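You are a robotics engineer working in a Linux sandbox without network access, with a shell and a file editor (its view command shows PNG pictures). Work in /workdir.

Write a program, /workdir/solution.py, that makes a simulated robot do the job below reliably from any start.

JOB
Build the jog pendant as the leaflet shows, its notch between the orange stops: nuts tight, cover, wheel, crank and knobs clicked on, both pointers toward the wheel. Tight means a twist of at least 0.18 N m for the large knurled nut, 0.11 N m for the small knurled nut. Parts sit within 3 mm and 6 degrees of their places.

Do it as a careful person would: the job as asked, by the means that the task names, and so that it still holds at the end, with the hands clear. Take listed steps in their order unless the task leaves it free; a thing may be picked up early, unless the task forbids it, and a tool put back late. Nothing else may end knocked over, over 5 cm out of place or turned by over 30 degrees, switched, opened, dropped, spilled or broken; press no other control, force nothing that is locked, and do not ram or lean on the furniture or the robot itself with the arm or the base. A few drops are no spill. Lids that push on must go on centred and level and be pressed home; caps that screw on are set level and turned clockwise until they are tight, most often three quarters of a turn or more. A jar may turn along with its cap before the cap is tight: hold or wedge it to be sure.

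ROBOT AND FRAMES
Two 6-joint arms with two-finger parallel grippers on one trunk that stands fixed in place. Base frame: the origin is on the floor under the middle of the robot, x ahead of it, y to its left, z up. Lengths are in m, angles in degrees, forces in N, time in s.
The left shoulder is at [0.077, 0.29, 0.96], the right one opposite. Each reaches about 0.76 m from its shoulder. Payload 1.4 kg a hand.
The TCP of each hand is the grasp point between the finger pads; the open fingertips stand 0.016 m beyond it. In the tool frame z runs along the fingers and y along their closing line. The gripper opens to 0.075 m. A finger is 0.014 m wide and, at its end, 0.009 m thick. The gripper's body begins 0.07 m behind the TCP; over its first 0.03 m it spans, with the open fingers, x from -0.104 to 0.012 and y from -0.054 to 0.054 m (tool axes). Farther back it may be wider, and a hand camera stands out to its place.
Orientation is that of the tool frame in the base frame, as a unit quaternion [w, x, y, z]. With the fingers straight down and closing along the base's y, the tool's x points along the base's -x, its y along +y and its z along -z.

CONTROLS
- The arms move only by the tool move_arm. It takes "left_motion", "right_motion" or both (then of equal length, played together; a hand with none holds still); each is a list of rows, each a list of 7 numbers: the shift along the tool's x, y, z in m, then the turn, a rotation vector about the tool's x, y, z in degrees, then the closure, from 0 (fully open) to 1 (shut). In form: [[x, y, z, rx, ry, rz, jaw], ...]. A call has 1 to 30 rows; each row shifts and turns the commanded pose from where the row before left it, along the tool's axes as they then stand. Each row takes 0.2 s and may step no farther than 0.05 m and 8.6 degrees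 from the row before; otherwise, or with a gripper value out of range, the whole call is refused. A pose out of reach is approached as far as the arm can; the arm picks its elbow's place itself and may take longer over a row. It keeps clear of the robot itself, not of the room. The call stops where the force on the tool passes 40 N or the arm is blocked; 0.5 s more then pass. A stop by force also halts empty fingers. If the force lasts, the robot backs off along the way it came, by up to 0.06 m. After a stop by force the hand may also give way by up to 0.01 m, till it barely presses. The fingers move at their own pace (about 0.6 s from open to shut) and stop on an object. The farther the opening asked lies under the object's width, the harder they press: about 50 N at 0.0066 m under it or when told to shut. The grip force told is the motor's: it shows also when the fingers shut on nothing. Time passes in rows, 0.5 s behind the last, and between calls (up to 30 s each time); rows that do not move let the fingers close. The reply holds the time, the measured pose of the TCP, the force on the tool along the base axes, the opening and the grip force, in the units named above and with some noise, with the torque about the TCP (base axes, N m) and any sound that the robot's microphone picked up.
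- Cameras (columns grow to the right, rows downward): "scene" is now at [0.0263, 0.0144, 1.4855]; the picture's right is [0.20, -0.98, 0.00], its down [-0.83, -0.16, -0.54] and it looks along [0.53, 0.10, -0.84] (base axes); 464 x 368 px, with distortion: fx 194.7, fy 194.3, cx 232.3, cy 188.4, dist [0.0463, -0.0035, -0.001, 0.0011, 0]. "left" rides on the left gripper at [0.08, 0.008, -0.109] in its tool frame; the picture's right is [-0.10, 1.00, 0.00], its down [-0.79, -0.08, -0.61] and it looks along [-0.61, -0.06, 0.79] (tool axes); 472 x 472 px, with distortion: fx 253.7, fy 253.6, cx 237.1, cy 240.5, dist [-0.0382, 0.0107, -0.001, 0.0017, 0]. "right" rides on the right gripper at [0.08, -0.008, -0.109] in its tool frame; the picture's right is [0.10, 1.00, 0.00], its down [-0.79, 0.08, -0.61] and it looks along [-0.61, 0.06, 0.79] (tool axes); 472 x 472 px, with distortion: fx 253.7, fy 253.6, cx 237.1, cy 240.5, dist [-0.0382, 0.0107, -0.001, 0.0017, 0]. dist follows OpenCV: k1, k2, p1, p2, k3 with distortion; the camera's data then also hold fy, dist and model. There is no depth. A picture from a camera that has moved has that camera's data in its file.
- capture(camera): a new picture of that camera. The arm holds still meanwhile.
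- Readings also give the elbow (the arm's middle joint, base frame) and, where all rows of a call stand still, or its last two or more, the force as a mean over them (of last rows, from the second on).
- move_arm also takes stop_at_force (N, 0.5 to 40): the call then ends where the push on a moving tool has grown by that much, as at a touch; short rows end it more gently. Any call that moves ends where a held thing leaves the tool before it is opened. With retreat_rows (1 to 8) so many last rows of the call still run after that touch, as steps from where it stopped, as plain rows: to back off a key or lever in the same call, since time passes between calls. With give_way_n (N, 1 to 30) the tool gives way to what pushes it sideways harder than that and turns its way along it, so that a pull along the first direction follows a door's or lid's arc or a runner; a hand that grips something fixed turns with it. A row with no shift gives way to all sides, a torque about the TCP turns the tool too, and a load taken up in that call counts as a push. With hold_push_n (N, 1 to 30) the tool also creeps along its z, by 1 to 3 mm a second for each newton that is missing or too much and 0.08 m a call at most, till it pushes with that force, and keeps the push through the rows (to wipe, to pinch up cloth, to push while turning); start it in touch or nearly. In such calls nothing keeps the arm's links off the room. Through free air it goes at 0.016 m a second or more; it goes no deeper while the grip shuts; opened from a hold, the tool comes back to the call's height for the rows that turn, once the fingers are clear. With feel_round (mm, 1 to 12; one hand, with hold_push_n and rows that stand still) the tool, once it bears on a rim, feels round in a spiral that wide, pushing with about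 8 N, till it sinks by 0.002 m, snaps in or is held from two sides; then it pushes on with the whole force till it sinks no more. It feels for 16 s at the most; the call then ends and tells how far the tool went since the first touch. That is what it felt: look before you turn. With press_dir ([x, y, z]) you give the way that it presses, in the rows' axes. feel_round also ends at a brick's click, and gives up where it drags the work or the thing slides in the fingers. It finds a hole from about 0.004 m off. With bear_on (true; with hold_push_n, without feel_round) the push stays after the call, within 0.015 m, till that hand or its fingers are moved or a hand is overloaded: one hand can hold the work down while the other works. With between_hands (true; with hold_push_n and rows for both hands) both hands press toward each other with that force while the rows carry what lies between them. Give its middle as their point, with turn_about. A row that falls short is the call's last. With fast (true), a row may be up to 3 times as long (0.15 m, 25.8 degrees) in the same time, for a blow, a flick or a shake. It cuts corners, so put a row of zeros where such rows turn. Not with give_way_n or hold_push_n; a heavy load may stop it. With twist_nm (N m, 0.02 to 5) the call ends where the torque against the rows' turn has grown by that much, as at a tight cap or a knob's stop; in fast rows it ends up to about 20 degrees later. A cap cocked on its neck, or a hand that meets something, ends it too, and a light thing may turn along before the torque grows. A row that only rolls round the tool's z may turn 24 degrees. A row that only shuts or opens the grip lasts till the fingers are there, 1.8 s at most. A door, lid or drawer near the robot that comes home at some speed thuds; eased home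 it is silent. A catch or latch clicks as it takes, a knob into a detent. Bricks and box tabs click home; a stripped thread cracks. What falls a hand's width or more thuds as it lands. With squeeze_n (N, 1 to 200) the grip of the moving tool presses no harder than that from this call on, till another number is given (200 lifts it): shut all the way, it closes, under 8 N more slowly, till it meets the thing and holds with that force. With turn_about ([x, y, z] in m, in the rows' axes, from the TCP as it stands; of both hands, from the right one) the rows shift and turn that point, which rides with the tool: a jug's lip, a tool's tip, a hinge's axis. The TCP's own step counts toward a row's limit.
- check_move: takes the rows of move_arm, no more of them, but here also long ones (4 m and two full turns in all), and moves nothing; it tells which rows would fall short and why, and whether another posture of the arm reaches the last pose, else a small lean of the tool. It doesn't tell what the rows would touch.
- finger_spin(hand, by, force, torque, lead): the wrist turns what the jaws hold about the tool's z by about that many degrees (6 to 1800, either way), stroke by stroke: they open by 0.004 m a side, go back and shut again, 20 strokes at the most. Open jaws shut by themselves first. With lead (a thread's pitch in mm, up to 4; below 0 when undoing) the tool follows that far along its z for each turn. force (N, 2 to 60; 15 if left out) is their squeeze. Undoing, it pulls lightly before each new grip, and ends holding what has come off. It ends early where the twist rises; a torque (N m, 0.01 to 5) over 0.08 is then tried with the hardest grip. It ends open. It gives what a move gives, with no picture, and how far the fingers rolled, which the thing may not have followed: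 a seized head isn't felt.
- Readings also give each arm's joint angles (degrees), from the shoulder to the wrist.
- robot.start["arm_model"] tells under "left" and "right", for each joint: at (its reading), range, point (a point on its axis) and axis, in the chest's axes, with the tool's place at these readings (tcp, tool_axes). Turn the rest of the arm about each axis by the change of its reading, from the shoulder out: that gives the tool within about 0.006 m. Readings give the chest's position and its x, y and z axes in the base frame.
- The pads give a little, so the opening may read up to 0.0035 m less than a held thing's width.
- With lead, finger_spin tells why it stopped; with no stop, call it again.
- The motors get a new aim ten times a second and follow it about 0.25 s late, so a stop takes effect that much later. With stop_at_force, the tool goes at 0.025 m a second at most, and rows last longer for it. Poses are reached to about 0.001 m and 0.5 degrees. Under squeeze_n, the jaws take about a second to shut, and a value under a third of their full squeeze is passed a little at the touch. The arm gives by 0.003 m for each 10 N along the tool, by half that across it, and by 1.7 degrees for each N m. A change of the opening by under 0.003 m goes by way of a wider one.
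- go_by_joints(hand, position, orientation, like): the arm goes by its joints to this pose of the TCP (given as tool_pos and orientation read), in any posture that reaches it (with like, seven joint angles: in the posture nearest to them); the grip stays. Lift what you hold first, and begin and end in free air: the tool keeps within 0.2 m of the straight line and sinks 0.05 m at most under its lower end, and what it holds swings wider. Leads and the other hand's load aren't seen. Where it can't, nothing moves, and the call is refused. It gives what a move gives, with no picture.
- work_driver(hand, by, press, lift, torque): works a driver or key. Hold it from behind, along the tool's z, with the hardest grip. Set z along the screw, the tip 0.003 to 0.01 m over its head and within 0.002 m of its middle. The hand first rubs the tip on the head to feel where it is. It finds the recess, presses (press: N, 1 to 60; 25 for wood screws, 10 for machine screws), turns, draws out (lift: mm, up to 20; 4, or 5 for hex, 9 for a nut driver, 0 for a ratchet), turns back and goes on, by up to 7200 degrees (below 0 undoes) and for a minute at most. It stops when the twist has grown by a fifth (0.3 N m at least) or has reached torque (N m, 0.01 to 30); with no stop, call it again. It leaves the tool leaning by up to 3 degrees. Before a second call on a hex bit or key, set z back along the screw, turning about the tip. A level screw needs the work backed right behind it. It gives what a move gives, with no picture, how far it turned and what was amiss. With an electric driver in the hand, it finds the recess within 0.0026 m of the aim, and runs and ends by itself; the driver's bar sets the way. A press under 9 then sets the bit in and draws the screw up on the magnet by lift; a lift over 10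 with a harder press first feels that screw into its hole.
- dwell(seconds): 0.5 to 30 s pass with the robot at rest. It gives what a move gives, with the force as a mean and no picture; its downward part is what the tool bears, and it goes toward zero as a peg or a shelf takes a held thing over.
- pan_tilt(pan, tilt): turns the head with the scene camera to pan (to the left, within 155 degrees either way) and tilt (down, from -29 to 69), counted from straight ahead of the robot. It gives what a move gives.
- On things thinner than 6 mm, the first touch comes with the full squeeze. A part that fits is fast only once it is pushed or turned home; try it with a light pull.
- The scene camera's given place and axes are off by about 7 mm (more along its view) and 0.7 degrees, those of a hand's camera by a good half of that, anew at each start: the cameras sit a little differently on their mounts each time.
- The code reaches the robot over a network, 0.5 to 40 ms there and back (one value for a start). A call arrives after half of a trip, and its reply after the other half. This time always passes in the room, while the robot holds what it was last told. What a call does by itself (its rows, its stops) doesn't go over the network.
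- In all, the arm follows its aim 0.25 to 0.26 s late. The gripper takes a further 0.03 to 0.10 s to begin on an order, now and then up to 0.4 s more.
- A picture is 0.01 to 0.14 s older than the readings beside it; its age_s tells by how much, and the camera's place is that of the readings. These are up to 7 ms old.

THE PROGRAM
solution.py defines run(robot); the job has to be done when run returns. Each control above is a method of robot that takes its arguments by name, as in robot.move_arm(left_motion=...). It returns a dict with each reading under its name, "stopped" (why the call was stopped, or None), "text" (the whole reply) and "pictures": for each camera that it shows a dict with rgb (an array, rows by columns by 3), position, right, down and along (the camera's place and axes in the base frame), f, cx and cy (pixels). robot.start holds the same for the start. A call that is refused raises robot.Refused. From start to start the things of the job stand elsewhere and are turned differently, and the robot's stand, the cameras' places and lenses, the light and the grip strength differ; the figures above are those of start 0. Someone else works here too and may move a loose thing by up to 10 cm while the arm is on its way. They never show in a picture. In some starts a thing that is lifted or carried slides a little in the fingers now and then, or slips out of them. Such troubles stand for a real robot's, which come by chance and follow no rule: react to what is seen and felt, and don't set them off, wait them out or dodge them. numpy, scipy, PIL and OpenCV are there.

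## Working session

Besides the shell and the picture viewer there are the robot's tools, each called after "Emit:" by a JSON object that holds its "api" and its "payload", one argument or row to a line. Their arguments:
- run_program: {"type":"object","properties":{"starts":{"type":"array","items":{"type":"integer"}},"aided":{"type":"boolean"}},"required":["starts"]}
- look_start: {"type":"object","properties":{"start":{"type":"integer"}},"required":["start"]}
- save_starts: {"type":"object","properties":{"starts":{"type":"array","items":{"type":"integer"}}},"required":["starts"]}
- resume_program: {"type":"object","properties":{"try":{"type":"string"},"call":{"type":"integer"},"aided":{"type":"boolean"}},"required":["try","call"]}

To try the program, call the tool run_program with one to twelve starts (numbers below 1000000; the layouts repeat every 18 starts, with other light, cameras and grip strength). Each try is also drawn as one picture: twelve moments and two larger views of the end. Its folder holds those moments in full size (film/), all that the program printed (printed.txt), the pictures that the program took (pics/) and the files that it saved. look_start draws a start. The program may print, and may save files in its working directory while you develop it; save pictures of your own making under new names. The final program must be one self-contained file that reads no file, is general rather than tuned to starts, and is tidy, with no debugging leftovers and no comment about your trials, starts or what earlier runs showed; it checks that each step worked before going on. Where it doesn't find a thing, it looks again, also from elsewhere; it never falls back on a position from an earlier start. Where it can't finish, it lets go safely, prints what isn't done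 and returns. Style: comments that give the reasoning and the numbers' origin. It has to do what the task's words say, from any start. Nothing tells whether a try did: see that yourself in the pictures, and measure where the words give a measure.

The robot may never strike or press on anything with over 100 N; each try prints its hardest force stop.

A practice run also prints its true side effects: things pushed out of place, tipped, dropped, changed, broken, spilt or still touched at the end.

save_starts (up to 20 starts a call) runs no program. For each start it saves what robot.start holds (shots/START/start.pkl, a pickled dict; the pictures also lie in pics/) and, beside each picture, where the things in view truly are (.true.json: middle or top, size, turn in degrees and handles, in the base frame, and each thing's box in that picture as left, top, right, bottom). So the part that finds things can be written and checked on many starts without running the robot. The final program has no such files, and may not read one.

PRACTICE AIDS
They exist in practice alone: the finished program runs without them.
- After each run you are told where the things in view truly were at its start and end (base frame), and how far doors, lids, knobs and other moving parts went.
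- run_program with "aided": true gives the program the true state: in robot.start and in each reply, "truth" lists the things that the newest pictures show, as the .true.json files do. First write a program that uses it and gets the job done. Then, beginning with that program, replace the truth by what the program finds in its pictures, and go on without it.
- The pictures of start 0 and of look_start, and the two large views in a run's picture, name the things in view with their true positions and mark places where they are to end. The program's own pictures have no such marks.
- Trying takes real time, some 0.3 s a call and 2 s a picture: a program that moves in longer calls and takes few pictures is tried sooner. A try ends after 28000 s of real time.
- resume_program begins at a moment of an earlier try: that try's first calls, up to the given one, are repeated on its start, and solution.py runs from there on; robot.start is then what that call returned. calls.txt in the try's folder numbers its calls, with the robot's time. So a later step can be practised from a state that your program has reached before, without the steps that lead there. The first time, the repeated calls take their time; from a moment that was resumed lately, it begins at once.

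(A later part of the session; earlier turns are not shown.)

```bash
cd /workdir; cat src/c_parts.py; cat src/g_plan.py
```

```text
# ---------------------------------------------------------------------------
# The things on the bench. Each has its origin under its middle and x toward the pendant's wheel end.
# The sizes were measured from close-up pictures, to about 0.2 mm; edges are drawn where their bevels
# make them appear.
# ---------------------------------------------------------------------------

SWITCH_XS, ENCODER_X = (-44.0, -10.0), 46.0     # the three axes, from the shell's middle
BOARD_X, BOARD_TOP = 6.1, 1.6
POINTER = np.array([(-1.3, 2.25, 15.8), (8.2, 0, 15.8), (-1.3, -2.25, 15.8)])      # on top of a knob


def cradle_shape():
    def section(inner):
        return [(inner, 13.8), (inner + 7.85, 13.8), (inner + 7.85, 23), (inner + 1.7, 23), (inner, 19.8)]
    s = Shape()
    s.box(-94.8, 94.8, -49.95, 49.95, 3, 13.8)
    for sx, sy in itertools.product((-1, 1), repeat=2):
        s.prism(*[[(sx * x, sy * y, z) for x, z in section(78.7)] for y in (14.1, 28)])
        s.prism(*[[(sx * x, sy * y, z) for y, z in section(29.65)] for x in (50, 74)])
    s.paint("orange", (-69, -62, -55), (-34, 34), [22])
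    s.paint("orange", [-83], (-23, -19, 19, 23), [22])
    s.paint("metal", range(-88, 89, 22), (-44, -10, 10, 44), [14])
    return s


def shell_shape():
    s = Shape()
    s.box(-78, 78, -29.05, 29.05, 0.45, 3, edges=False)
    s.rect(-78, 78, -29.05, 29.05, 0.45)
    s.box(75.4, 78, -29.05, 29.05, 0.45, 17.55, edges=False)
    s.box(-78, -75.4, -29.05, 29.05, 0.45, 7.55, edges=False)
    for side in (-1, 1):
        s.box(-78, 78, side * 26.35, side * 29.05, 0.45, 17.55, edges=False)
        s.box(-78, -75.4, side * 6.6, side * 29.05, 0.45, 17.55, edges=False)
        for x in (-78, 78):
            s.line((x, side * 29.05, 0.45), (x, side * 29.05, 17.55))
    for x, y in ((78, 29.05), (75.4, 26.35)):
        half = [(x, y, 17.55), (-x, y, 17.55), (-x, 6.6, 17.55), (-x, 6.6, 7.55)]
        s.loop(half + [(a, -b, c) for a, b, c in half[::-1]])
    for x in (-54, -30, 3, 66):
        for edge in (x - 2.75, x + 2.75):
            s.line((edge, -26.35, 7), (edge, 26.35, 7))
    for x, y in ((3, 19), (-30, -19)):
        s.cone((x, y, 7), 4.4, 2.17, rims=(True, False))
        s.cone((x, y, 11.4), 3, 2.17, 1, rims=(False, True))
    s.paint("black", range(-66, 67, 22), (-12, 0, 12), [7])
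    s.paint("black", range(-75, 76, 15), (-26, 26), [15])
    return s


def board_shape():
    s, top = Shape(), BOARD_TOP
    rim, wall = top + 4.7, top + 3.3        # the seats' rims slope inward
    s.box(-66.25, 66.25, -24.7, 24.7, 0, top, edges=False)
    s.rect(-66.25, 66.25, -24.7, 24.7, top - 0.2)
    s.box(2.45, 13.35, -12.1, 12.1, top, 16.9)
    for x in vec(*SWITCH_XS) - BOARD_X:
        for half, z in ((12.8, rim), (12.8, top), (10.4, wall), (10.4, top)):
            s.rect(x - half, x + half, -half, half, z)
        for side in (-1, 1):
            s.box(x - 12.7, x + 12.7, side * 10.55, side * 12.7, top, wall, edges=False)
            s.box(x + side * 10.55, x + side * 12.7, -12.7, 12.7, top, wall, edges=False)
    x = ENCODER_X - BOARD_X
    for radius, z in ((21.3, rim), (21.3, top), (18.7, wall), (18.7, top)):
        s.circle(vec(x, 0, z), radius)
    for angle in range(0, 360, 45):
        s.solid([rot(Z * a) @ (r, 0, z) + x * X
                 for a in (angle, angle + 45) for r in (20.2, 21.7) for z in (top, wall)])
    for x, y in itertools.product(-59.3 + 7.52 * vec(0, 1, 2, 5, 6), (-18.6, 18.6)):      # solder pads
        s.rect(x - 1, x + 1, y - 2.2, y + 2.2, top + 0.2)
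    s.paint("green", (-62, -41, -28, -8, 8, 18, 61), (-21.5, 21.5), [top])
    s.paint("green", (32, 40, 48), (-8, 8), [top])
    s.paint("pale", (5.5, 10.5), (-8, 0, 8), [17])
    return s


def add_spindle(s, bottom, radius, shoulder):
    """A threaded bushing with a chamfered shoulder, and the 6 mm shaft that stands 10 mm out of it."""
    s.cone((0, 0, bottom), shoulder - 1.5 - bottom, radius, rims=(True, False))
    s.cone((0, 0, shoulder - 1.5), 1.5, radius, radius - 0.9, rims=(False, True))
    s.cone((0, 0, shoulder), 9.3, 3, rims=(False, False))
    s.cone((0, 0, shoulder + 9.3), 0.8, 3, 1.7, rims=(False, True))


def switch_shape():
    s = Shape()
    s.box(-9.8, 9.8, -9.8, 9.8, 0.4, 17.6)
    add_spindle(s, 17.6, 4.9, 29.7)
    s.paint("navy", (-7.5, 7.5), (-7.5, 7.5), [17.6])
    s.paint_round("navy", (9.8, 5), (9.8, 12), count=4)
    return s


def encoder_shape():
    s = Shape()
    s.cone((0, 0, 0.6), 17.2, 17.8)
    add_spindle(s, 17.8, 7, 36.1)
    s.paint_round("mirror", (11, 17.8), (15, 17.8))
    return s


def gland_shape():
    s = Shape()
    s.box(-5.9, 5.9, -9.4, 9.4, 0.3, 12.8)
    s.box(5.9, 10.5, -5.8, 5.8, 2, 11.9)
    s.box(10.5, 13.7, -9.4, 9.4, 0.3, 12.3)
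    s.cone((-5.9, 0, 6.6), 16.2, 5.7, 4.15, axis=-X)
    s.paint("slate", (-3.5, 3.5, 11.5), (-6.5, 0, 6.5), [12.8])
    s.paint("slate", (-10, -14, -18), [0], [11.8])
    return s


def cover_shape():
    s = Shape()
    s.box(-78, 78, -29.05, 29.05, 0.3, 12.7)
    for x, radius in zip((*SWITCH_XS, ENCODER_X), (5.3, 5.3, 7.3)):
        s.circle(vec(x, 0, 12.7), radius)
    s.paint("black", (-72, -58, -27, 8, 26, 58, 72), (-23, -10, 10, 23), [12.7])
    return s


def washer_shape(radius, hole, bottom, height, colour):
    s = Shape()
    s.tube((0, 0, bottom), height - bottom, hole, radius)
    s.paint_round(colour, *[(hole + share * (radius - hole), height) for share in (0.35, 0.65)])
    return s


def wheel_shape():
    s = Shape()
    s.cone((0, 0, 0.3), 11.55, 22.95, rims=(True, False))
    s.cone((0, 0, 11.85), 1.85, 22.95, 21.65)
    for radius in (4.8, 2.6):
        s.circle(vec(0, -15, 13.7), radius)
    s.paint("black", (-16, -9, 9, 16), (-8, 0, 8), [13.7])
    s.paint_round("brass", (3.7, 13.7), centre=(0, -15), count=8)
    return s


def knob_shape():
    s = Shape()
    s.cone((0, 0, 0.2), 14.1, 9.65)
    s.cone((0, 0, 14.3), 1.5, 9.65, 8.05, rims=(False, True))
    for _ in range(3):      # drawn thrice: it alone tells where the knob points
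        s.loop(POINTER)
    s.paint("blue", (-3.5, 0, 3.5), (-5.5, 5.5), [15.8])
    s.paint("blue", [-5.5], (-2, 2), [15.8])
    s.paint("pale", (-0.5, 1, 2.5), [0], [15.8])
    return s


def crank_shape():
    s = Shape()
    s.cone((0, 0, 0), 7.4, 2.2, rims=(False, False))
    s.cone((0, 0, 7.4), 17.1, 5.3, 6, rims=(True, False))
    s.cone((0, 0, 24.5), 1.8, 6, 4.2)
    s.paint_round("red", (5.5, 12), (5.9, 20), (2.5, 26.9), count=8)
    return s


def rest_shape():
    s = Shape()
    s.box(-60, 60, -33, 33, 0, 3)
    for x in (-47.7, 47.7):
        s.box(x - 3.8, x + 3.8, -33, 33, 3, 15.6)
    s.paint("grey", range(-30, 31, 15), (-27, -9, 9, 27), [3])
    s.paint("grey", (-47.7, 47.7), (-27, -9, 9, 27), [15.6])
    return s


def peg_shape():
    s = Shape()
    for bottom, top, radius in ((0, 3.5, 20), (3.5, 11.5, 12.8), (11.5, 16.3, 6.25)):
        s.cone((0, 0, bottom), top - bottom, radius)
    s.paint_round("grey", (17, 3.5), (10, 11.5), (3, 16.3), count=8)
    return s


def block_shape():
    s = Shape()
    s.box(-19.9, 19.9, -19.9, 19.9, 0.3, 13.8)
    s.circle(vec(0, 0, 13.8), 3)
    s.paint("grey", (-16, -6, 6, 16), (-16, -6, 6, 16), [13.8])
    return s


class Kind:
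    """A kind of thing.

    turn: the smallest turn about z after which it looks the same (0 if round).
    grips: each the place of the fingertips, the width between them, the yaws of the tool that suit, and a cost.
    """

    def __init__(self, name, shape, turn, grips=(), count=1):
        self.name, self.shape, self.turn, self.grips, self.count = name, shape, turn, grips, count
        shape.round = turn == 0
        shape.corners[shape.corners[:, 2] < 1.2, 2] = 0     # below the bevels
        self.height = shape.corners[:, 2].max()
        self.radius = np.linalg.norm(shape.corners[:, :2], axis=1).max()
        self.middle = Z * self.height / 2
        self.envelope = ConvexHull(shape.corners).equations
        self.skin = np.vstack([shape.points[::2], shape.corners[ConvexHull(shape.corners).vertices]])
        self.stances, self.may_lean = [pose()], False


ACROSS, ALONG, ALL_ROUND = (0, 180), (90, 270), range(0, 360, 15)
ROUGH = 6       # the cost of a grip that only serves to get a thing out of a corner
LENGTHWISE = [(0, 0), (-22, 0.5), (22, 0.5), (-45, ROUGH), (45, ROUGH), (-62, ROUGH + 2), (62, ROUGH + 2)]


def rim_grips(width):
    """A thin round thing is best taken with the fingertips at its very bottom."""
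    return [((0, 0, 0.3), width, ALL_ROUND, 0), ((0, 0, 2), width, ALL_ROUND, 3)]


CRADLE = Kind("cradle", cradle_shape(), 360)
SHELL = Kind("back shell", shell_shape(), 360,
             [((x, 0, 5), 57.7, ACROSS, cost) for x, cost in LENGTHWISE]
             + [((20, y, 8.5), 2.7, ACROSS, ROUGH) for y in (-27.7, 27.7)])    # by one wall
BOARD = Kind("circuit board", board_shape(), 360, [((7.9, 0, 6), 23.8, ACROSS, 0), ((7.9, 0, 9), 10.8, ALONG, 0.5)])
SWITCH = Kind("rotary switch", switch_shape(), 90,
              [((0, 0, 8), 19.8, ACROSS + ALONG, 0), ((0, 0, 20), 9.8, ALL_ROUND, ROUGH)], count=2)
ENCODER = Kind("encoder", encoder_shape(), 0, [((0, 0, 10.5), 35, ALL_ROUND, 0)])
GLAND = Kind("cable gland", gland_shape(), 360,
             [((-2, 0, 6), 18.8, ACROSS, 0), ((-4.2, 0, 1.5), 35.8, ALONG, ROUGH),
              ((-2, 0, 5), 33, (25, 40, 140, 155, 205, 220, 320, 335), ROUGH + 2)])     # askew, by its corners
COVER = Kind("front cover", cover_shape(), 360, [((x, 0, 2), 57.8, ACROSS, cost) for x, cost in LENGTHWISE])
RING = Kind("scale ring", washer_shape(26.95, 7.9, 1.1, 5, "metal"), 0, rim_grips(54.8))
SMALL_NUT = Kind("small nut", washer_shape(11.2, 5.55, 0.2, 7.65, "metal"), 0, rim_grips(22.3), count=2)
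LARGE_NUT = Kind("large nut", washer_shape(12.9, 7.35, 0.9, 7.8, "brass"), 0, rim_grips(25.1))
WHEEL = Kind("hand wheel", wheel_shape(), 360, rim_grips(45.6))
KNOB = Kind("knob", knob_shape(), 360, [((0, 0, 3), 19.8, ALL_ROUND, 0)], count=2)
CRANK = Kind("crank", crank_shape(), 0, [((0, 0, 13), 12, ALL_ROUND, 0)])
REST = Kind("board rest", rest_shape(), 180)
PEG = Kind("ring peg", peg_shape(), 0)
BLOCK = Kind("crank block", block_shape(), 90)
LOOSE_KINDS = [SHELL, BOARD, SWITCH, ENCODER, GLAND, COVER, RING, SMALL_NUT, LARGE_NUT, WHEEL, KNOB, CRANK,
               REST, PEG, BLOCK]
BOARD.may_lean = RING.may_lean = LARGE_NUT.may_lean = True
BOARD.stances.append(pose(Z * 12))
RING.stances.append(pose(Z * 12))
CRANK.stances.append(pose((-13, 0, 4.8), rot(Y * 86.5)))


# ---------------------------------------------------------------------------
# Choosing the arm and the grasp that take a thing from where it is to where it should go.
# ---------------------------------------------------------------------------

@dataclasses.dataclass
class Errand:
    """An arm, its tool's pose in the thing's frame, the width gripped, the opening to come with, and the goal."""

    cost: float
    arm: Arm
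    grasp: np.ndarray
    width: float
    opening: float
    rough: bool = False
    goal: np.ndarray = None


def lowest_tip(tool, opening=0.0):
    return apply(tool, [(x, side * (opening / 2 + 9), TIP) for x in (-7, 7) for side in (-1, 1)])[:, 2].min()


def grasps(thing, lean):
    """The grasps with this lean against the thing's own upright: (cost, tool pose in its frame, width)."""
    for tips, width, yaws, cost in thing.kind.grips:
        for yaw in yaws:
            grasp = hand_pose(vec(*tips) + 4 * Z, yaw, lean) @ pose(Z * (4 - TIP))      # about the pads' lower end
            if abs(lean) < 60:
                grasp = shifted(grasp, Z * max(0.0, tips[2] - lowest_tip(grasp)))
            options, height = [(cost, grasp, width)], thing.kind.height
            slope = np.arcsin(np.clip((thing.T @ grasp)[2, 1], -1, 1))
            # A wide thing that leans on its side is taken by two opposite edges, with the hand more nearly upright.
            for roll in slope * vec(0, 0.5, 0.8) if width > 55 and 0.15 < abs(slope) < 1 else ():
                depth = (width * abs(np.sin(roll)) - height * np.cos(roll)) / 2 + 6
                rolled = pose((*tips[:2], height / 2), grasp[:3, :3] @ rot(X * np.degrees(roll))) @ pose(Z * (depth - TIP))
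                options.append((cost + ROUGH + 4 * abs(roll), rolled, width * np.cos(roll) + height * abs(np.sin(roll))))
            # A rod that lies on its side may be taken askew: it turns into line as the fingers shut.
            for askew in (-25, 25) if thing.kind is CRANK and tilt_of(thing.T) > 45 else ():
                options.append((ROUGH, pose(tips, rot(thing.T[2, :3] * askew)) @ shifted(grasp, -vec(*tips)), width + 8))
            for price, tool, span in options:
                under = 0.3 - lowest_tip(thing.T @ tool, span + 8)
                if under < 3.5 and (thing.T @ tool)[2, 2] < -0.5:
                    yield price, shifted(tool, thing.T[2, :3] * max(0.0, under)), span


def tipped(kind, grasp, width):
    """How a thing is set down at the origin from this grasp: tipped as far as the hand needs, to fall upright by itself."""
    closing = unit(grasp[:3, 1] * (1, 1, 0))
    R = swing(grasp[:3, 1], closing)
    lean = np.degrees(np.arctan2(*-(R @ grasp[:3, :3])[2, ::2]))
    T = on_mat(kind, turned(kind, pose(), rotvec(rot(closing * (lean - np.clip(lean, -30, 50))) @ R)))
    return shifted(T, Z * max(0.0, 0.3 - lowest_tip(T @ grasp, width + 8)))


class Planner:
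    """Weighs up hand poses for one thing. A cost of 1 is a slight drawback, 10 a real risk."""

    def __init__(self, bench, thing):
        self.bench, self.thing, self.known = bench, thing, {}

    def room_for(self, tool, width, gaps):
        """The opening that leaves the most room on both sides of the fingers, and that room."""
        def room(gap):
            points = apply(tool, hand_points(width + 2 * gap))
            return min(self.bench.clearance(points, self.thing), points[:len(UNDERSIDE), 2].min() + 6)
        shut = room(0) + 1
        return max((min(gap, room(gap), shut), min(width + 2 * gap, FULL_OPENING)) for gap in gaps)

    def effort(self, arm, tool, width, gaps, rise):
        """The cost of working at this pose and of rising from it, with the best opening; None if it can't be."""
        key = (arm.side, width, gaps, *np.round(tool[:3] * (20, 20, 20, 1)).ravel())
            self.known[key] = None
            q = arm.solve(tool, margin=4.0) if abs(wrap(yaw_of(tool @ pose(yaw=180)) - arm.bearing(tool[:3, 3]))) < 135 else None
            if q is not None and arm.solve(shifted(tool, Z * rise), margin=1.0) is not None:
                room, opening = self.room_for(tool, width, gaps)
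                overshoot = self.bench.overshoot(tool, opening)
                if room > 0 and overshoot < 10:
                    cost = (q[5] / 100) ** 4 + (q[5] / 150) ** 2 + ((q[4] - 90) / 35) ** 2 + (max(0, 56 - q[2]) / 8) ** 2
                    cost += (max(0, max(gaps) - room) / 2.5) ** 2 + (max(0, overshoot + 5) / 5) ** 2
                    self.known[key] = cost + self.bench.misgivings(arm, tool), opening

    def best(self, goals, rise, stiffness, rough=False):
        """The cheapest errand to one of the (cost, pose) goals, cheapest first. Leaning by stiffness degrees costs 1.

        A rough errand only has to leave the thing on the mat.
        """
        best, upright = None, tilt_of(self.thing.T) < 45
        for lean in sorted([*range(-30, 51, 10), 35, 45] if upright else range(-130, 131, 10), key=abs):
            base, picks = (lean / stiffness) ** 2 if upright else abs(lean) / 30, []
            if best and base >= best.cost:
                break
            for arm, (extra, grasp, width) in itertools.product(self.bench.arms, grasps(self.thing, lean)):
                effort = (rough or extra < ROUGH) and self.effort(arm, self.thing.T @ grasp, width, (3, 4.5, 7), 40)
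                if effort:
                    picks.append(Errand(base + extra + effort[0], arm, grasp, width, effort[1], extra >= ROUGH))
            for pick in sorted(picks, key=lambda pick: pick.cost)[:12]:
                tip = tipped(self.thing.kind, pick.grasp, pick.width) if rough and self.thing.kind is not CRANK else pose()
                pick.cost += (tilt_of(tip) / (4 + self.thing.kind.radius / 2)) ** 2
                for cost, goal in goals if tilt_of(tip) < 2 * self.thing.kind.radius else ():
                    if best and pick.cost + cost >= best.cost:
                        break
                    effort = self.effort(pick.arm, goal @ tip @ pick.grasp, pick.width, (2.5,), rise)
                    if effort and (not best or pick.cost + cost + effort[0] < best.cost):
                        best = dataclasses.replace(pick, cost=pick.cost + cost + effort[0], goal=goal @ tip)
        return best

    def onward(self, arm, goals):
        """The cheapest errand to one of the goals for the arm that already holds the thing."""
        grasp, width, errands = inv(arm.hold), arm.width, []
        for cost, goal in goals:
            goal = goal @ tipped(self.thing.kind, grasp, width)
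            effort = self.effort(arm, goal @ grasp, width, (4,), 30)
            if effort:
                errands.append(Errand(cost + effort[0], arm, grasp, width, effort[1], goal=goal))
            if len(errands) > 20:
                break
        return min(errands, key=lambda errand: errand.cost, default=None)

    def free_places(self, fitter):
        """Places on the mat from which the arm called fitter can take the thing upright, as (cost, pose), best first."""
        kind, spots, goals = self.thing.kind, self.bench.mat, []
        on_mat_map = cKDTree(spots)
        far = np.linalg.norm(spots - fitter.shoulder[:2], axis=1)
        costs = np.maximum(0, np.maximum(far - 490, 290 - far)) / 15 + np.linalg.norm(spots - self.thing.T[:2, 3], axis=1) / 200
        costs += np.maximum(0, np.abs(spots[:, 1]) - 280) / 40      # the hand is hemmed in at the bench's sides
        others = cKDTree(np.vstack([apply(other.T, other.kind.skin)[:, :2]
                                    for other in self.bench.things if other is not self.thing]))
        inside = np.array([self.bench.clearance(np.array([[*spot, z] for z in (2, 8)]), self.thing) < 1 for spot in spots])
        for yaw in range(0, 360, 15 if kind.radius > 50 else 30):
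            corners = apply(pose(yaw=yaw), kind.shape.corners)
            outline = spots[:, None] + np.vstack([halo_of(corners, 0, 30)[:, :2] * share for share in (1, 0.5)])
            free = (others.query(outline)[0].min(axis=1) > (6 if kind.radius > 50 else 14)) & ~inside
            free &= (on_mat_map.query(outline)[0].max(axis=1) < 11) & (costs < 6)
            for k in sorted(np.flatnonzero(free), key=costs.__getitem__)[:12]:
                twist = max(0, abs(wrap(yaw - fitter.bearing(np.r_[spots[k], 0]))) - 95) / 5 + abs(wrap(yaw)) / 180
                goals.append((costs[k] + twist * (kind.turn == 360), pose(np.r_[spots[k], 0], yaw=yaw)))
        return sorted(goals, key=lambda goal: goal[0])

    def aside(self, fitter):
        return self.best(self.free_places(fitter), 30, 20, rough=True)

    def cost_from(self, T, *task):
        """The cost of the best errand with the task's goals, rise and stiffness, were the thing at T."""
        start, self.thing.T = self.thing.T, T
        errand, self.thing.T = self.best(*task), start
        return errand.cost if errand else 40

    def detour(self, fitter, *task):
        """An errand that stands the thing on a free place from which the task is easy."""
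        places, options = self.free_places(fitter), []
        while len(options) < 5 and all(onward > 6 for onward, _ in options):
            errand = self.best(places, 30, 20, rough=True)
            if errand is None:
                break
            options.append((self.cost_from(levelled(self.thing.kind, errand.goal), *task), errand))
            places = [(cost, T) for cost, T in places if np.linalg.norm(gap(T, errand.goal)) > 60]
        return min(options, key=lambda option: option[0] + option[1].cost, default=(0, None))[1]

    def swivel(self, fitter, *task):
        """The like for a thing that is left standing or lying as it is, and only moved and turned."""
        centred, spots = shifted(self.thing.T, -self.thing.middle * (1, 1, 0)), []
        for _, place in self.free_places(fitter):
            if len(spots) < 4 and all(np.linalg.norm(place[:3, 3] - spot) > 50 for spot in spots):
                spots.append(place[:3, 3])
        places = [pose(spot, yaw=yaw) @ centred for spot in spots for yaw in range(0, 360, 30)]
        places = sorted(((self.cost_from(T, *task), T) for T in places), key=lambda place: place[0])
        return self.best([(cost, T) for cost, T in places if cost < 40], 30, 20, rough=True)
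```

```bash
cd /workdir; cat src/df_find.py
```

```text
# ---------------------------------------------------------------------------
# Finding things by colour and outline.
# ---------------------------------------------------------------------------

def slide(layers, which, uv, shifts):
    """The mean (0 to 1) of layers[which] at the pixels uv, for each of the pixel shifts."""
    at = np.round(uv[:, None] + shifts).astype(int)
    return layers[which[:, None], at[..., 1].clip(0, layers.shape[1] - 1),
                  at[..., 0].clip(0, layers.shape[2] - 1)].mean(axis=0) / 255


def colour_scores(view, own, bodies=(), shifts=np.zeros((1, 2))):
    """How well the paints of the (shape, pose) pairs agree with the picture: each group has to."""
    groups = [(colour, apply(T, spots)) for shape, T in own for colour, spots in shape.paints]
    if not groups:
        return np.ones(len(shifts))
    spots, logs = np.vstack([spots for _, spots in groups]), []
    uv, seen = view.pixels(spots), view.sees(spots, bodies, own)
    group = np.repeat(np.arange(len(groups)), [len(spots) for _, spots in groups])
    for k in np.unique(group[seen]):
        mine = uv[seen & (group == k)]
        logs.append(np.log(0.1 + 0.9 * slide(view.colour(groups[k][0])[None], np.zeros(len(mine), int), mine, shifts)))
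    return np.exp(np.mean(logs, axis=0)) if logs else np.full(len(shifts), 0.6)


def best_matches(views, members, poses, reach, bodies=(), gripper=True, axes=np.eye(3)):
    """The poses, each slid along the first two axes by up to reach mm to where it matches best; best first."""
    pixel = np.linalg.norm(poses[0][:3, 3] - views[0].eye) / views[0].f[0]
    count = int(np.clip(reach / pixel / 1.3, 2, 20))
    moves = np.mgrid[-count:count + 1, -count:count + 1].reshape(2, -1).T * reach / count @ axes[:3, :2].T
    matches = []
    for T in poses:
        own, total = [(s, T @ M) for s, M in members], np.zeros(len(moves))
        for view in views:
            points, uv, normals = view.edges(own, bodies, gripper)
            if len(uv) >= 10:
                every, middle = len(uv) // 130 + 1, points.mean(axis=0)
                directions = np.round(np.arctan2(normals[:, 1], normals[:, 0]) / (np.pi / 8)).astype(int) % 8
                shifts = view.pixels(middle + moves) - view.pixels(middle)
                scores = slide(view.edge_maps, directions[::every], uv[::every], shifts)
                scores = scores * np.sqrt(colour_scores(view, own, bodies, shifts)) * len(uv) / (len(uv) + 4)
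                if view is not views[0]:
                    scores = cv2.dilate(scores.reshape(2 * count + 1, -1), np.ones((3, 3))).ravel()
                total += scores
        matches.append((total.max(), shifted(T, moves[total.argmax()])))
    return [T for _, T in sorted(matches, key=lambda m: -m[0])]


def sunk(points, bodies, mat=True):
    """How deep the points lie in the bodies or in the mat; negative if clear of them."""
    return -min([points[:, 2].min() if mat else 99] + [shape.distance(apply(inv(T), points)).min() for shape, T in bodies])


def locate(views, shape, poses, prior, reach, bodies=(), tries=3, mean=None, search=4.0, riders=(), skin=None):
    """The best fit of a shape, and the riders fixed to it, near one of the poses; with its quality (0 to about 0.7)."""
    best, members = Fit(poses[0]), [(shape, pose()), *riders]
    for T in best_matches(views, members, poses, reach, bodies)[:tries]:
        fit = fit_edges(views, members, T, prior, bodies, search, mean)
        if fit.count:
            own = [(s, fit.T @ M) for s, M in members]
            colours = np.mean([colour_scores(view, own, bodies)[0] for view in views])
            fit.quality = fit.support * np.sqrt(colours) - 0.01 * fit.slip
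            if skin is not None:
                fit.quality -= 0.03 * max(0.0, sunk(apply(fit.T, skin), bodies) - 2.5)
        if fit.quality > best.quality:
            best = fit
    return best


def find_cradle(view):
    """The cradle's fit, found by its four orange stops, whose spread in the picture tells the distance."""
    orange, best = (view.colour("orange") * view.clear > 180).astype(np.uint8), Fit(pose())
    count, clusters = cv2.connectedComponents(cv2.dilate(orange, np.ones((35, 35))))
    for k in range(1, count):
        uv = np.argwhere((clusters == k) & (orange > 0))[:, ::-1]
        if len(uv) < 60:
            continue
        rays = view.rays(uv)
        rays /= np.maximum(-rays[:, 2:], 0.1)
        spreads, axes = np.linalg.eigh(np.cov(rays[:, :2].T))
        yaw = np.degrees(np.arctan2(axes[1, 0], axes[0, 0]))
        # The stops' middle lies 71 mm from the cradle's and 20 mm up; they spread by 30 mm across.
        poses = [pose(view.eye + rays.mean(axis=0) * 30 * scale / np.sqrt(spreads[1]), yaw=yaw + flip + turn)
                 @ pose((71, 0, -20))
                 for flip in (0, 180) for turn in (-6, -3, 0, 3, 6) for scale in (0.9, 0.95, 1, 1.05, 1.1)]
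        fit = locate([view], CRADLE.shape, poses, spread(20, 20, 20, 5, 5, 5), 12, tries=5, search=10)
        best = max(best, fit, key=lambda fit: fit.quality)
    return best


class Plan:
    """The colours of several views, laid out as seen from above on level planes."""

    CELL = 2.5

    def __init__(self, views, low, high):
        self.views, self.layers = views, {}
        self.grid = np.stack(np.meshgrid(*[np.arange(a, b, self.CELL) for a, b in zip(low, high)], indexing="ij"), -1)
        self.region = np.ones(self.grid.shape[:2], bool)      # where proposals are made

    def mat_region(self):
        """The cells of the mat, with the things on it filled in: a rectangle, less what hides its far side."""
        def disc(radius):
            return cv2.getStructuringElement(cv2.MORPH_ELLIPSE, (2 * int(radius / self.CELL) + 1,) * 2)
        mat = cv2.morphologyEx(np.uint8(self.layer("mat", 0) > 0.6), cv2.MORPH_OPEN, disc(5))
        patches = cv2.connectedComponents(mat, connectivity=4)[1]
        mat = np.uint8(patches == 1 + np.bincount(patches.ravel(), minlength=2)[1:].argmax())
        mat = cv2.morphologyEx(np.pad(mat, 30), cv2.MORPH_CLOSE, disc(60))[30:-30, 30:-30] > 0
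        rows, columns = mat.sum(axis=1), mat.sum(axis=0)
        mat &= (rows > 0.3 * rows.max())[:, None] & (columns > 0.3 * columns.max())
        return np.maximum.accumulate(mat[::-1])[::-1] & np.maximum.accumulate(mat.any(axis=1))[:, None]

    def layer(self, colour, z):
        z = 3 * round(z / 3)
        if (colour, z) not in self.layers:
            points = np.dstack([self.grid, np.full(self.grid.shape[:2], z)])
            totals, weights = {name: 2e-4 for name in (["mat"] if colour == "mat" else COLOURS)}, 1e-3
            for view in self.views:
                uv, ray = np.float32(view.pixels(points)), points - view.eye
                weight = cv2.remap(view.clear, uv, None, cv2.INTER_NEAREST) * (ray @ view.cam[:3, 2] > 20)
                # Near views from straight above count most: less is hidden in them.
                weight = np.float32(weight * (ray[..., 2] / np.square(ray).sum(axis=2) * 300) ** 4)
                weights = weights + weight
                for name in totals:
                    totals[name] = totals[name] + weight / 255 * cv2.remap(view.colour(name), uv, None, cv2.INTER_LINEAR)
            self.layers.update({(name, z): total / weights for name, total in totals.items()})
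        return self.layers[colour, z]

    def mean_over(self, colour, spots):
        """For each cell, the mean match of the colour at the spots, counted from that cell."""
        total = np.zeros(self.grid.shape[:2], np.float32)
        for x, y, z in spots:
            move = np.float32([[1, 0, -round(y / self.CELL)], [0, 1, -round(x / self.CELL)]])
            total += cv2.warpAffine(self.layer(colour, z), move, total.shape[::-1], flags=cv2.INTER_NEAREST)
        return total / len(spots)

    def proposals(self, kind, stance, count):
        """Up to count poses where the colours suggest such a thing in that stance."""
        best, which, poses = np.zeros(self.grid.shape[:2]), np.zeros(self.grid.shape[:2], int), []
        for yaw in np.arange(0, max(kind.turn, 1) if tilt_of(stance) < 1 else 360, 7.5 if kind.radius > 50 else 22.5):
            T = pose(yaw=yaw) @ stance
            groups = [self.mean_over(colour, apply(T, spots)) for colour, spots in kind.shape.paints]
            colour, spots = kind.shape.paints[0]
            halo = halo_of(apply(T, kind.shape.corners), apply(T, spots)[:, 2].mean())
            score = np.prod(np.array(groups) + 0.05, axis=0) ** (1 / len(groups))
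            score *= 1 - 0.8 * self.mean_over(colour, halo)
            which[score > best] = len(poses)
            best = np.maximum(best, score)
            poses.append(T)
        found, best = [], best * self.region
        top = best.max()
        while len(found) < count and best.max() > max(0.25, 0.5 * top):
            cell = np.unravel_index(best.argmax(), best.shape)
            found.append(shifted(poses[which[cell]], np.r_[self.grid[cell], 0]))
            best[np.linalg.norm(self.grid - self.grid[cell], axis=2) < min(kind.radius, 25) + 3] = 0
        return found


def halo_of(corners, z, count=20):
    """Points at height z that run 5 mm outside the outline of the corners as seen from above."""
    outline = corners[ConvexHull(corners[:, :2]).vertices, :2]
    outline = np.vstack([outline, outline[:1]])
    run = np.r_[0, np.cumsum(np.linalg.norm(np.diff(outline, axis=0), axis=1))]
    at = (np.arange(count) + 0.5) / count * run[-1]
    here, ahead = (np.column_stack([np.interp(at + d, run, c) for c in outline.T]) for d in (0, 0.1))
    return np.c_[here + 5 * unit(ahead - here)[:, ::-1] * (1, -1), np.full(count, z)]


class Thing:
    """A thing on the bench: its pose, and how well the pictures showed it."""

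    def __init__(self, kind, T, quality=0.0):
        self.kind, self.T, self.quality = kind, T, quality
        self.fixed = False      # part of the assembly

    @property
    def body(self):
        return self.kind.shape, self.T

    @property
    def middle(self):
        return apply(self.T, self.kind.middle)

    @property
    def corners(self):
        return apply(self.T, self.kind.shape.corners)

    def clashes(self, other):
        """Whether the two would have to be inside each other."""
        for a, b in ((self, other), (other, self)):
            points = np.vstack([a.middle] + [apply(a.T, spots) for _, spots in a.kind.shape.paints])
            planes = b.kind.envelope
            depth = -(apply(inv(b.T), points) @ planes[:, :3].T + planes[:, 3]).max(axis=1)
            if depth[0] > 0.5 or (depth > -1).mean() > 0.4:
                return True
        return False


FLAT = spread(5, 5, 1.2, 0.4, 0.4, 6)       # a thing that stands on the mat
PROPPED = spread(5, 5, 5, 8, 8, 6)          # a thing that lies on another


def on_mat(kind, T):
    return shifted(T, -Z * apply(T, kind.shape.corners)[:, 2].min())


def levelled(kind, T):
    """The nearest pose in which the thing lies on the mat without a prop."""
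    up = min(kind.stances, key=lambda stance: abs(tilt_of(stance) - tilt_of(T)))[2, :3]
    return on_mat(kind, pose(T[:3, 3], swing(T[:3, :3] @ up, Z) @ T[:3, :3]))


def lies_flat(kind, T):
    off = gap(levelled(kind, T), T)
    return abs(off[2]) < 3.5 and np.linalg.norm(off[3:]) < 3


def turned(kind, T, axis_angle):
    """T turned about the thing's middle."""
    middle = apply(T, kind.middle)
    return pose(middle, rot(axis_angle)) @ shifted(T, -middle)


def leaning(kind, T, most):
    """The pose leant every way by up to the most, in steps that move the thing's rim by 6 to 10 mm."""
    steps = np.clip(600 / np.ptp(kind.shape.corners, axis=0)[1::-1] * 2, 7, 12)
    leans = grid(*[np.arange(-min(4, most // step), min(4, most // step) + 1) * step for step in steps], [0])
    return [turned(kind, T, rot(Z * yaw_of(T)) @ lean) for lean in leans if 0 < np.linalg.norm(lean) <= most]


def examine(views, kind, guess, bodies=(), reach=12.0, thorough=False):
    """The Thing of this kind that the views show near the guess: on the mat, or else propped up.

    A thorough look tries more poses, and takes the bodies for all that the thing could be propped on.
    """
    def best_of(poses, prior, tries=3, search=4):
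        skin = kind.skin if kind.may_lean or thorough else None
        fit = locate(views, kind.shape, poses, prior, reach, bodies, tries, search=search, skin=skin)
        if 0.15 < fit.quality < 0.45 and any(view.slack(guess[:3, 3]) > 1 for view in views[1:]):       # they may disagree
            alone = locate(views[:1], kind.shape, poses if prior is FLAT else [fit.T], prior, reach, bodies, skin=skin)
            alone.quality -= 0.07
            fit = max(fit, alone, key=lambda fit: fit.quality)
        if prior is PROPPED:
            skin = apply(fit.T, kind.skin)
            afloat = (tilt_of(fit.T) > 5 or skin[:, 2].min() > 3) and sunk(skin, bodies, mat=False) < -4
            # A large thing may hide its prop, and the ring often does.
            fit.quality -= 0.015 + thorough * afloat * (0 if kind is RING else 0.04 if kind.radius > 25 else 0.15)
        return fit

    def turns_of(T):
        if kind.turn == 0 and tilt_of(T) < 45:
            return [T]
        yaws = np.arange(0, kind.turn if tilt_of(T) < 45 else 360, 180 if kind.radius > 50 else 15)
        return [turned(kind, T, Z * (yaw + d)) for yaw in yaws for d in ((-4, 0, 4) if kind.radius > 50 else (0,))]

    def best():
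        return max([flat] + propped, key=lambda fit: fit.quality)

    flat, propped = best_of(turns_of(levelled(kind, guess)), FLAT), []
    if not lies_flat(kind, guess):
        propped.append(best_of([guess] if kind.may_lean or thorough else turns_of(guess), PROPPED))
    if best().quality > 0.15 and (kind.may_lean or thorough and best().quality < 0.5) and tilt_of(flat.T) < 45:
        base = best().T if best().quality > 0.3 else guess
        level = pose(base[:3, 3], yaw=yaw_of(base))
        leant = [T for flip in range(0, 181 if kind.radius > 50 and thorough else 1, 180)
                 for T in leaning(kind, level @ pose(yaw=flip), 50 if thorough else 36)]
        propped.append(best_of([shifted(on_mat(kind, level), Z * z) for z in (8, 13, 17)], PROPPED))
        propped.append(best_of([on_mat(kind, T) for T in leant] + leant * int(level[2, 3] > 10), PROPPED, 5, search=6))
    # What seems to lie a little inside its support is nearer to the camera than it looks.
    fit = best()
    nearer = unit(views[0].eye - fit.T[:3, 3]) * np.clip(sunk(apply(fit.T, kind.skin), bodies), 0, 3) * (fit is not flat)
    return Thing(kind, shifted(fit.T, nearer), fit.quality)


def mat_round(views, thing, bodies):
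    """The share of the thing's outline beside which the mat shows."""
    halo, shows = halo_of(thing.corners, 0), []
    for view in views:
        seen = view.sees(halo, bodies, [thing.body])
        shows += list(sample(view.colour("mat"), view.pixels(halo)[None])[0, seen] / 255)
    return (np.sum(shows) + 1) / (len(shows) + 2)


def best_views(views, kind, T, bodies, count, least=0.45):
    """The views that show most of the thing, and at least that share of it: near ones, from different sides."""
    spots = apply(T, np.vstack([spots for _, spots in kind.shape.paints] + [kind.shape.points[::7]]))
    rays = np.array([view.eye - T[:3, 3] for view in views])
    shares, distances = np.array([view.sees(spots, bodies).mean() for view in views]), np.linalg.norm(rays, axis=1)
    worth = shares ** 3 / distances * (shares >= least) * (distances < 400)
    worth[worth < worth.max() / 3], chosen = 0, []
    while len(chosen) < count and worth.any():
        chosen.append(worth.argmax())
        worth *= np.minimum(1, np.linalg.norm(unit(rays) - unit(rays[chosen[-1]]), axis=1) / 0.4)
    return [views[k] for k in chosen]


def identify(plan, wanted, known, floors=(0,)):
    """The things of the wanted kinds (a kind is listed once for each) that the plan's views show at these heights."""
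    found, wanted, candidates, bodies = [], list(wanted), [], [thing.body for thing in known]

    def judge(kind, T, thorough=False):
        views = best_views(plan.views, kind, T, bodies, 2)
        thing = examine(views, kind, T, bodies, thorough=thorough) if views else Thing(kind, T)
        # A real thing has some mat round it, unlike its drawing on the leaflet or a patch of a larger thing.
        thing.quality *= min(1.0, 0.6 + mat_round(views, thing, bodies) + 0.4 * thorough * (thing.middle[2] > 25))
        return thing

    for kind in dict.fromkeys(wanted):
        guesses = [T for floor, stance in itertools.product(floors, kind.stances)
                   for T in plan.proposals(kind, shifted(stance, Z * floor), wanted.count(kind) + 3)]
        judged = [judge(kind, T) for T in guesses if len(floors) > 1 or not any(map(Thing(kind, T).clashes, known))]
        judged.sort(key=lambda thing: -thing.quality)
        if len(floors) > 1 and kind.grips:      # it is a stray, which may lie anyhow
            judged = [judge(kind, thing.T, True) for thing in judged[:3] if thing.quality > 0.15]
        candidates += judged
    for thing in sorted(candidates, key=lambda thing: -thing.quality):
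        if thing.quality > 0.36 and thing.kind in wanted and not any(map(thing.clashes, known + found)):
            wanted.remove(thing.kind)
            found.append(thing)
    return found


def pointer_turn(view, T):
    """The turn that lays a blurred white triangle best on the knob's pointer, whose edges are too short to fit."""
    rim = view.pixels(apply(T, [rot(Z * angle) @ (7.2, 0, 15.8) for angle in range(0, 360, 15)]))
    top = cv2.fillConvexPoly(np.zeros(view.image.shape[:2], np.uint8), np.int32(rim.round()), 1) > 0
    uv, (red, _, blue) = np.argwhere(top)[:, ::-1], view.image[top].T
    whiteness = red / (blue + 1)

    def misfit(move):
        corners = view.pixels(apply(T @ pose((*move[:2], 0), yaw=move[2]), POINTER))
        inward = unit(np.roll(corners, -1, axis=0) - corners)[:, ::-1] * (-1, 1)
        inside = ndtr(((uv[:, None] - corners) * inward).sum(axis=2) / 1.1)      # the lens blurs by 1.1 px
        triangle = np.maximum(inside[:, 0] + inside[:, 1] - 1, 0) * inside[:, 2]
        terms = np.c_[triangle, np.ones(len(uv)), uv - uv.mean(axis=0)]
        weights = np.linalg.lstsq(terms, whiteness, rcond=None)[0]
        return terms @ (np.maximum(weights[0], 0), *weights[1:]) - whiteness

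    start = min((vec(0, 0, yaw) for yaw in range(-180, 180, 15)), key=lambda move: misfit(move).var())
    fit = least_squares(misfit, start, x_scale=(1, 1, 10), max_nfev=20)
    return fit.x[2] if fit.fun.var() < 0.35 * whiteness.var() else None


def eyelet_turn(view, T):
    """The turn that lays the wheel's eyelet best on the brass in the picture."""
    turns, (_, spots) = np.arange(-25, 25.1, 0.5), WHEEL.shape.paints[-1]
    uv = view.pixels(np.array([apply(T @ pose(yaw=turn), spots) for turn in turns]))
    brass = np.float32(view.tone[..., 2])
    warmth = sample(brass, uv).mean(axis=1)
    weights = np.maximum(0, warmth - (0.7 * warmth.max() + 0.3 * warmth.min()))
    return weights @ turns / weights.sum() if warmth.max() > 0.25 else None


def trued(views, thing, bodies):
    """The pose of a wheel or knob turned to agree with its mark, which the fit of its whole outline hardly heeds."""
    if thing.kind not in (WHEEL, KNOB):
        return thing.T
    mark, turn_of = (POINTER, pointer_turn) if thing.kind is KNOB else (WHEEL.shape.paints[-1][1], eyelet_turn)
    turns = []
    for view in views:
        fit = fit_edges([view], [(thing.kind.shape, pose())], thing.T, spread(2, 2, 2, 0.5, 0.5, 0.5), bodies)
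        steep = angle_between(view.eye - thing.middle, thing.T[:3, 2]) < 52
        if fit.support > 0.35 and steep and view.sees(apply(fit.T, mark), bodies).all():
            turns.append(turn_of(view, fit.T))
    turns = [turn for turn in turns if turn is not None]
    dbg("trued", thing.kind.name, vec(*turns), quiet=True)
    return thing.T @ pose(yaw=np.mean(turns) if turns else 0)
```

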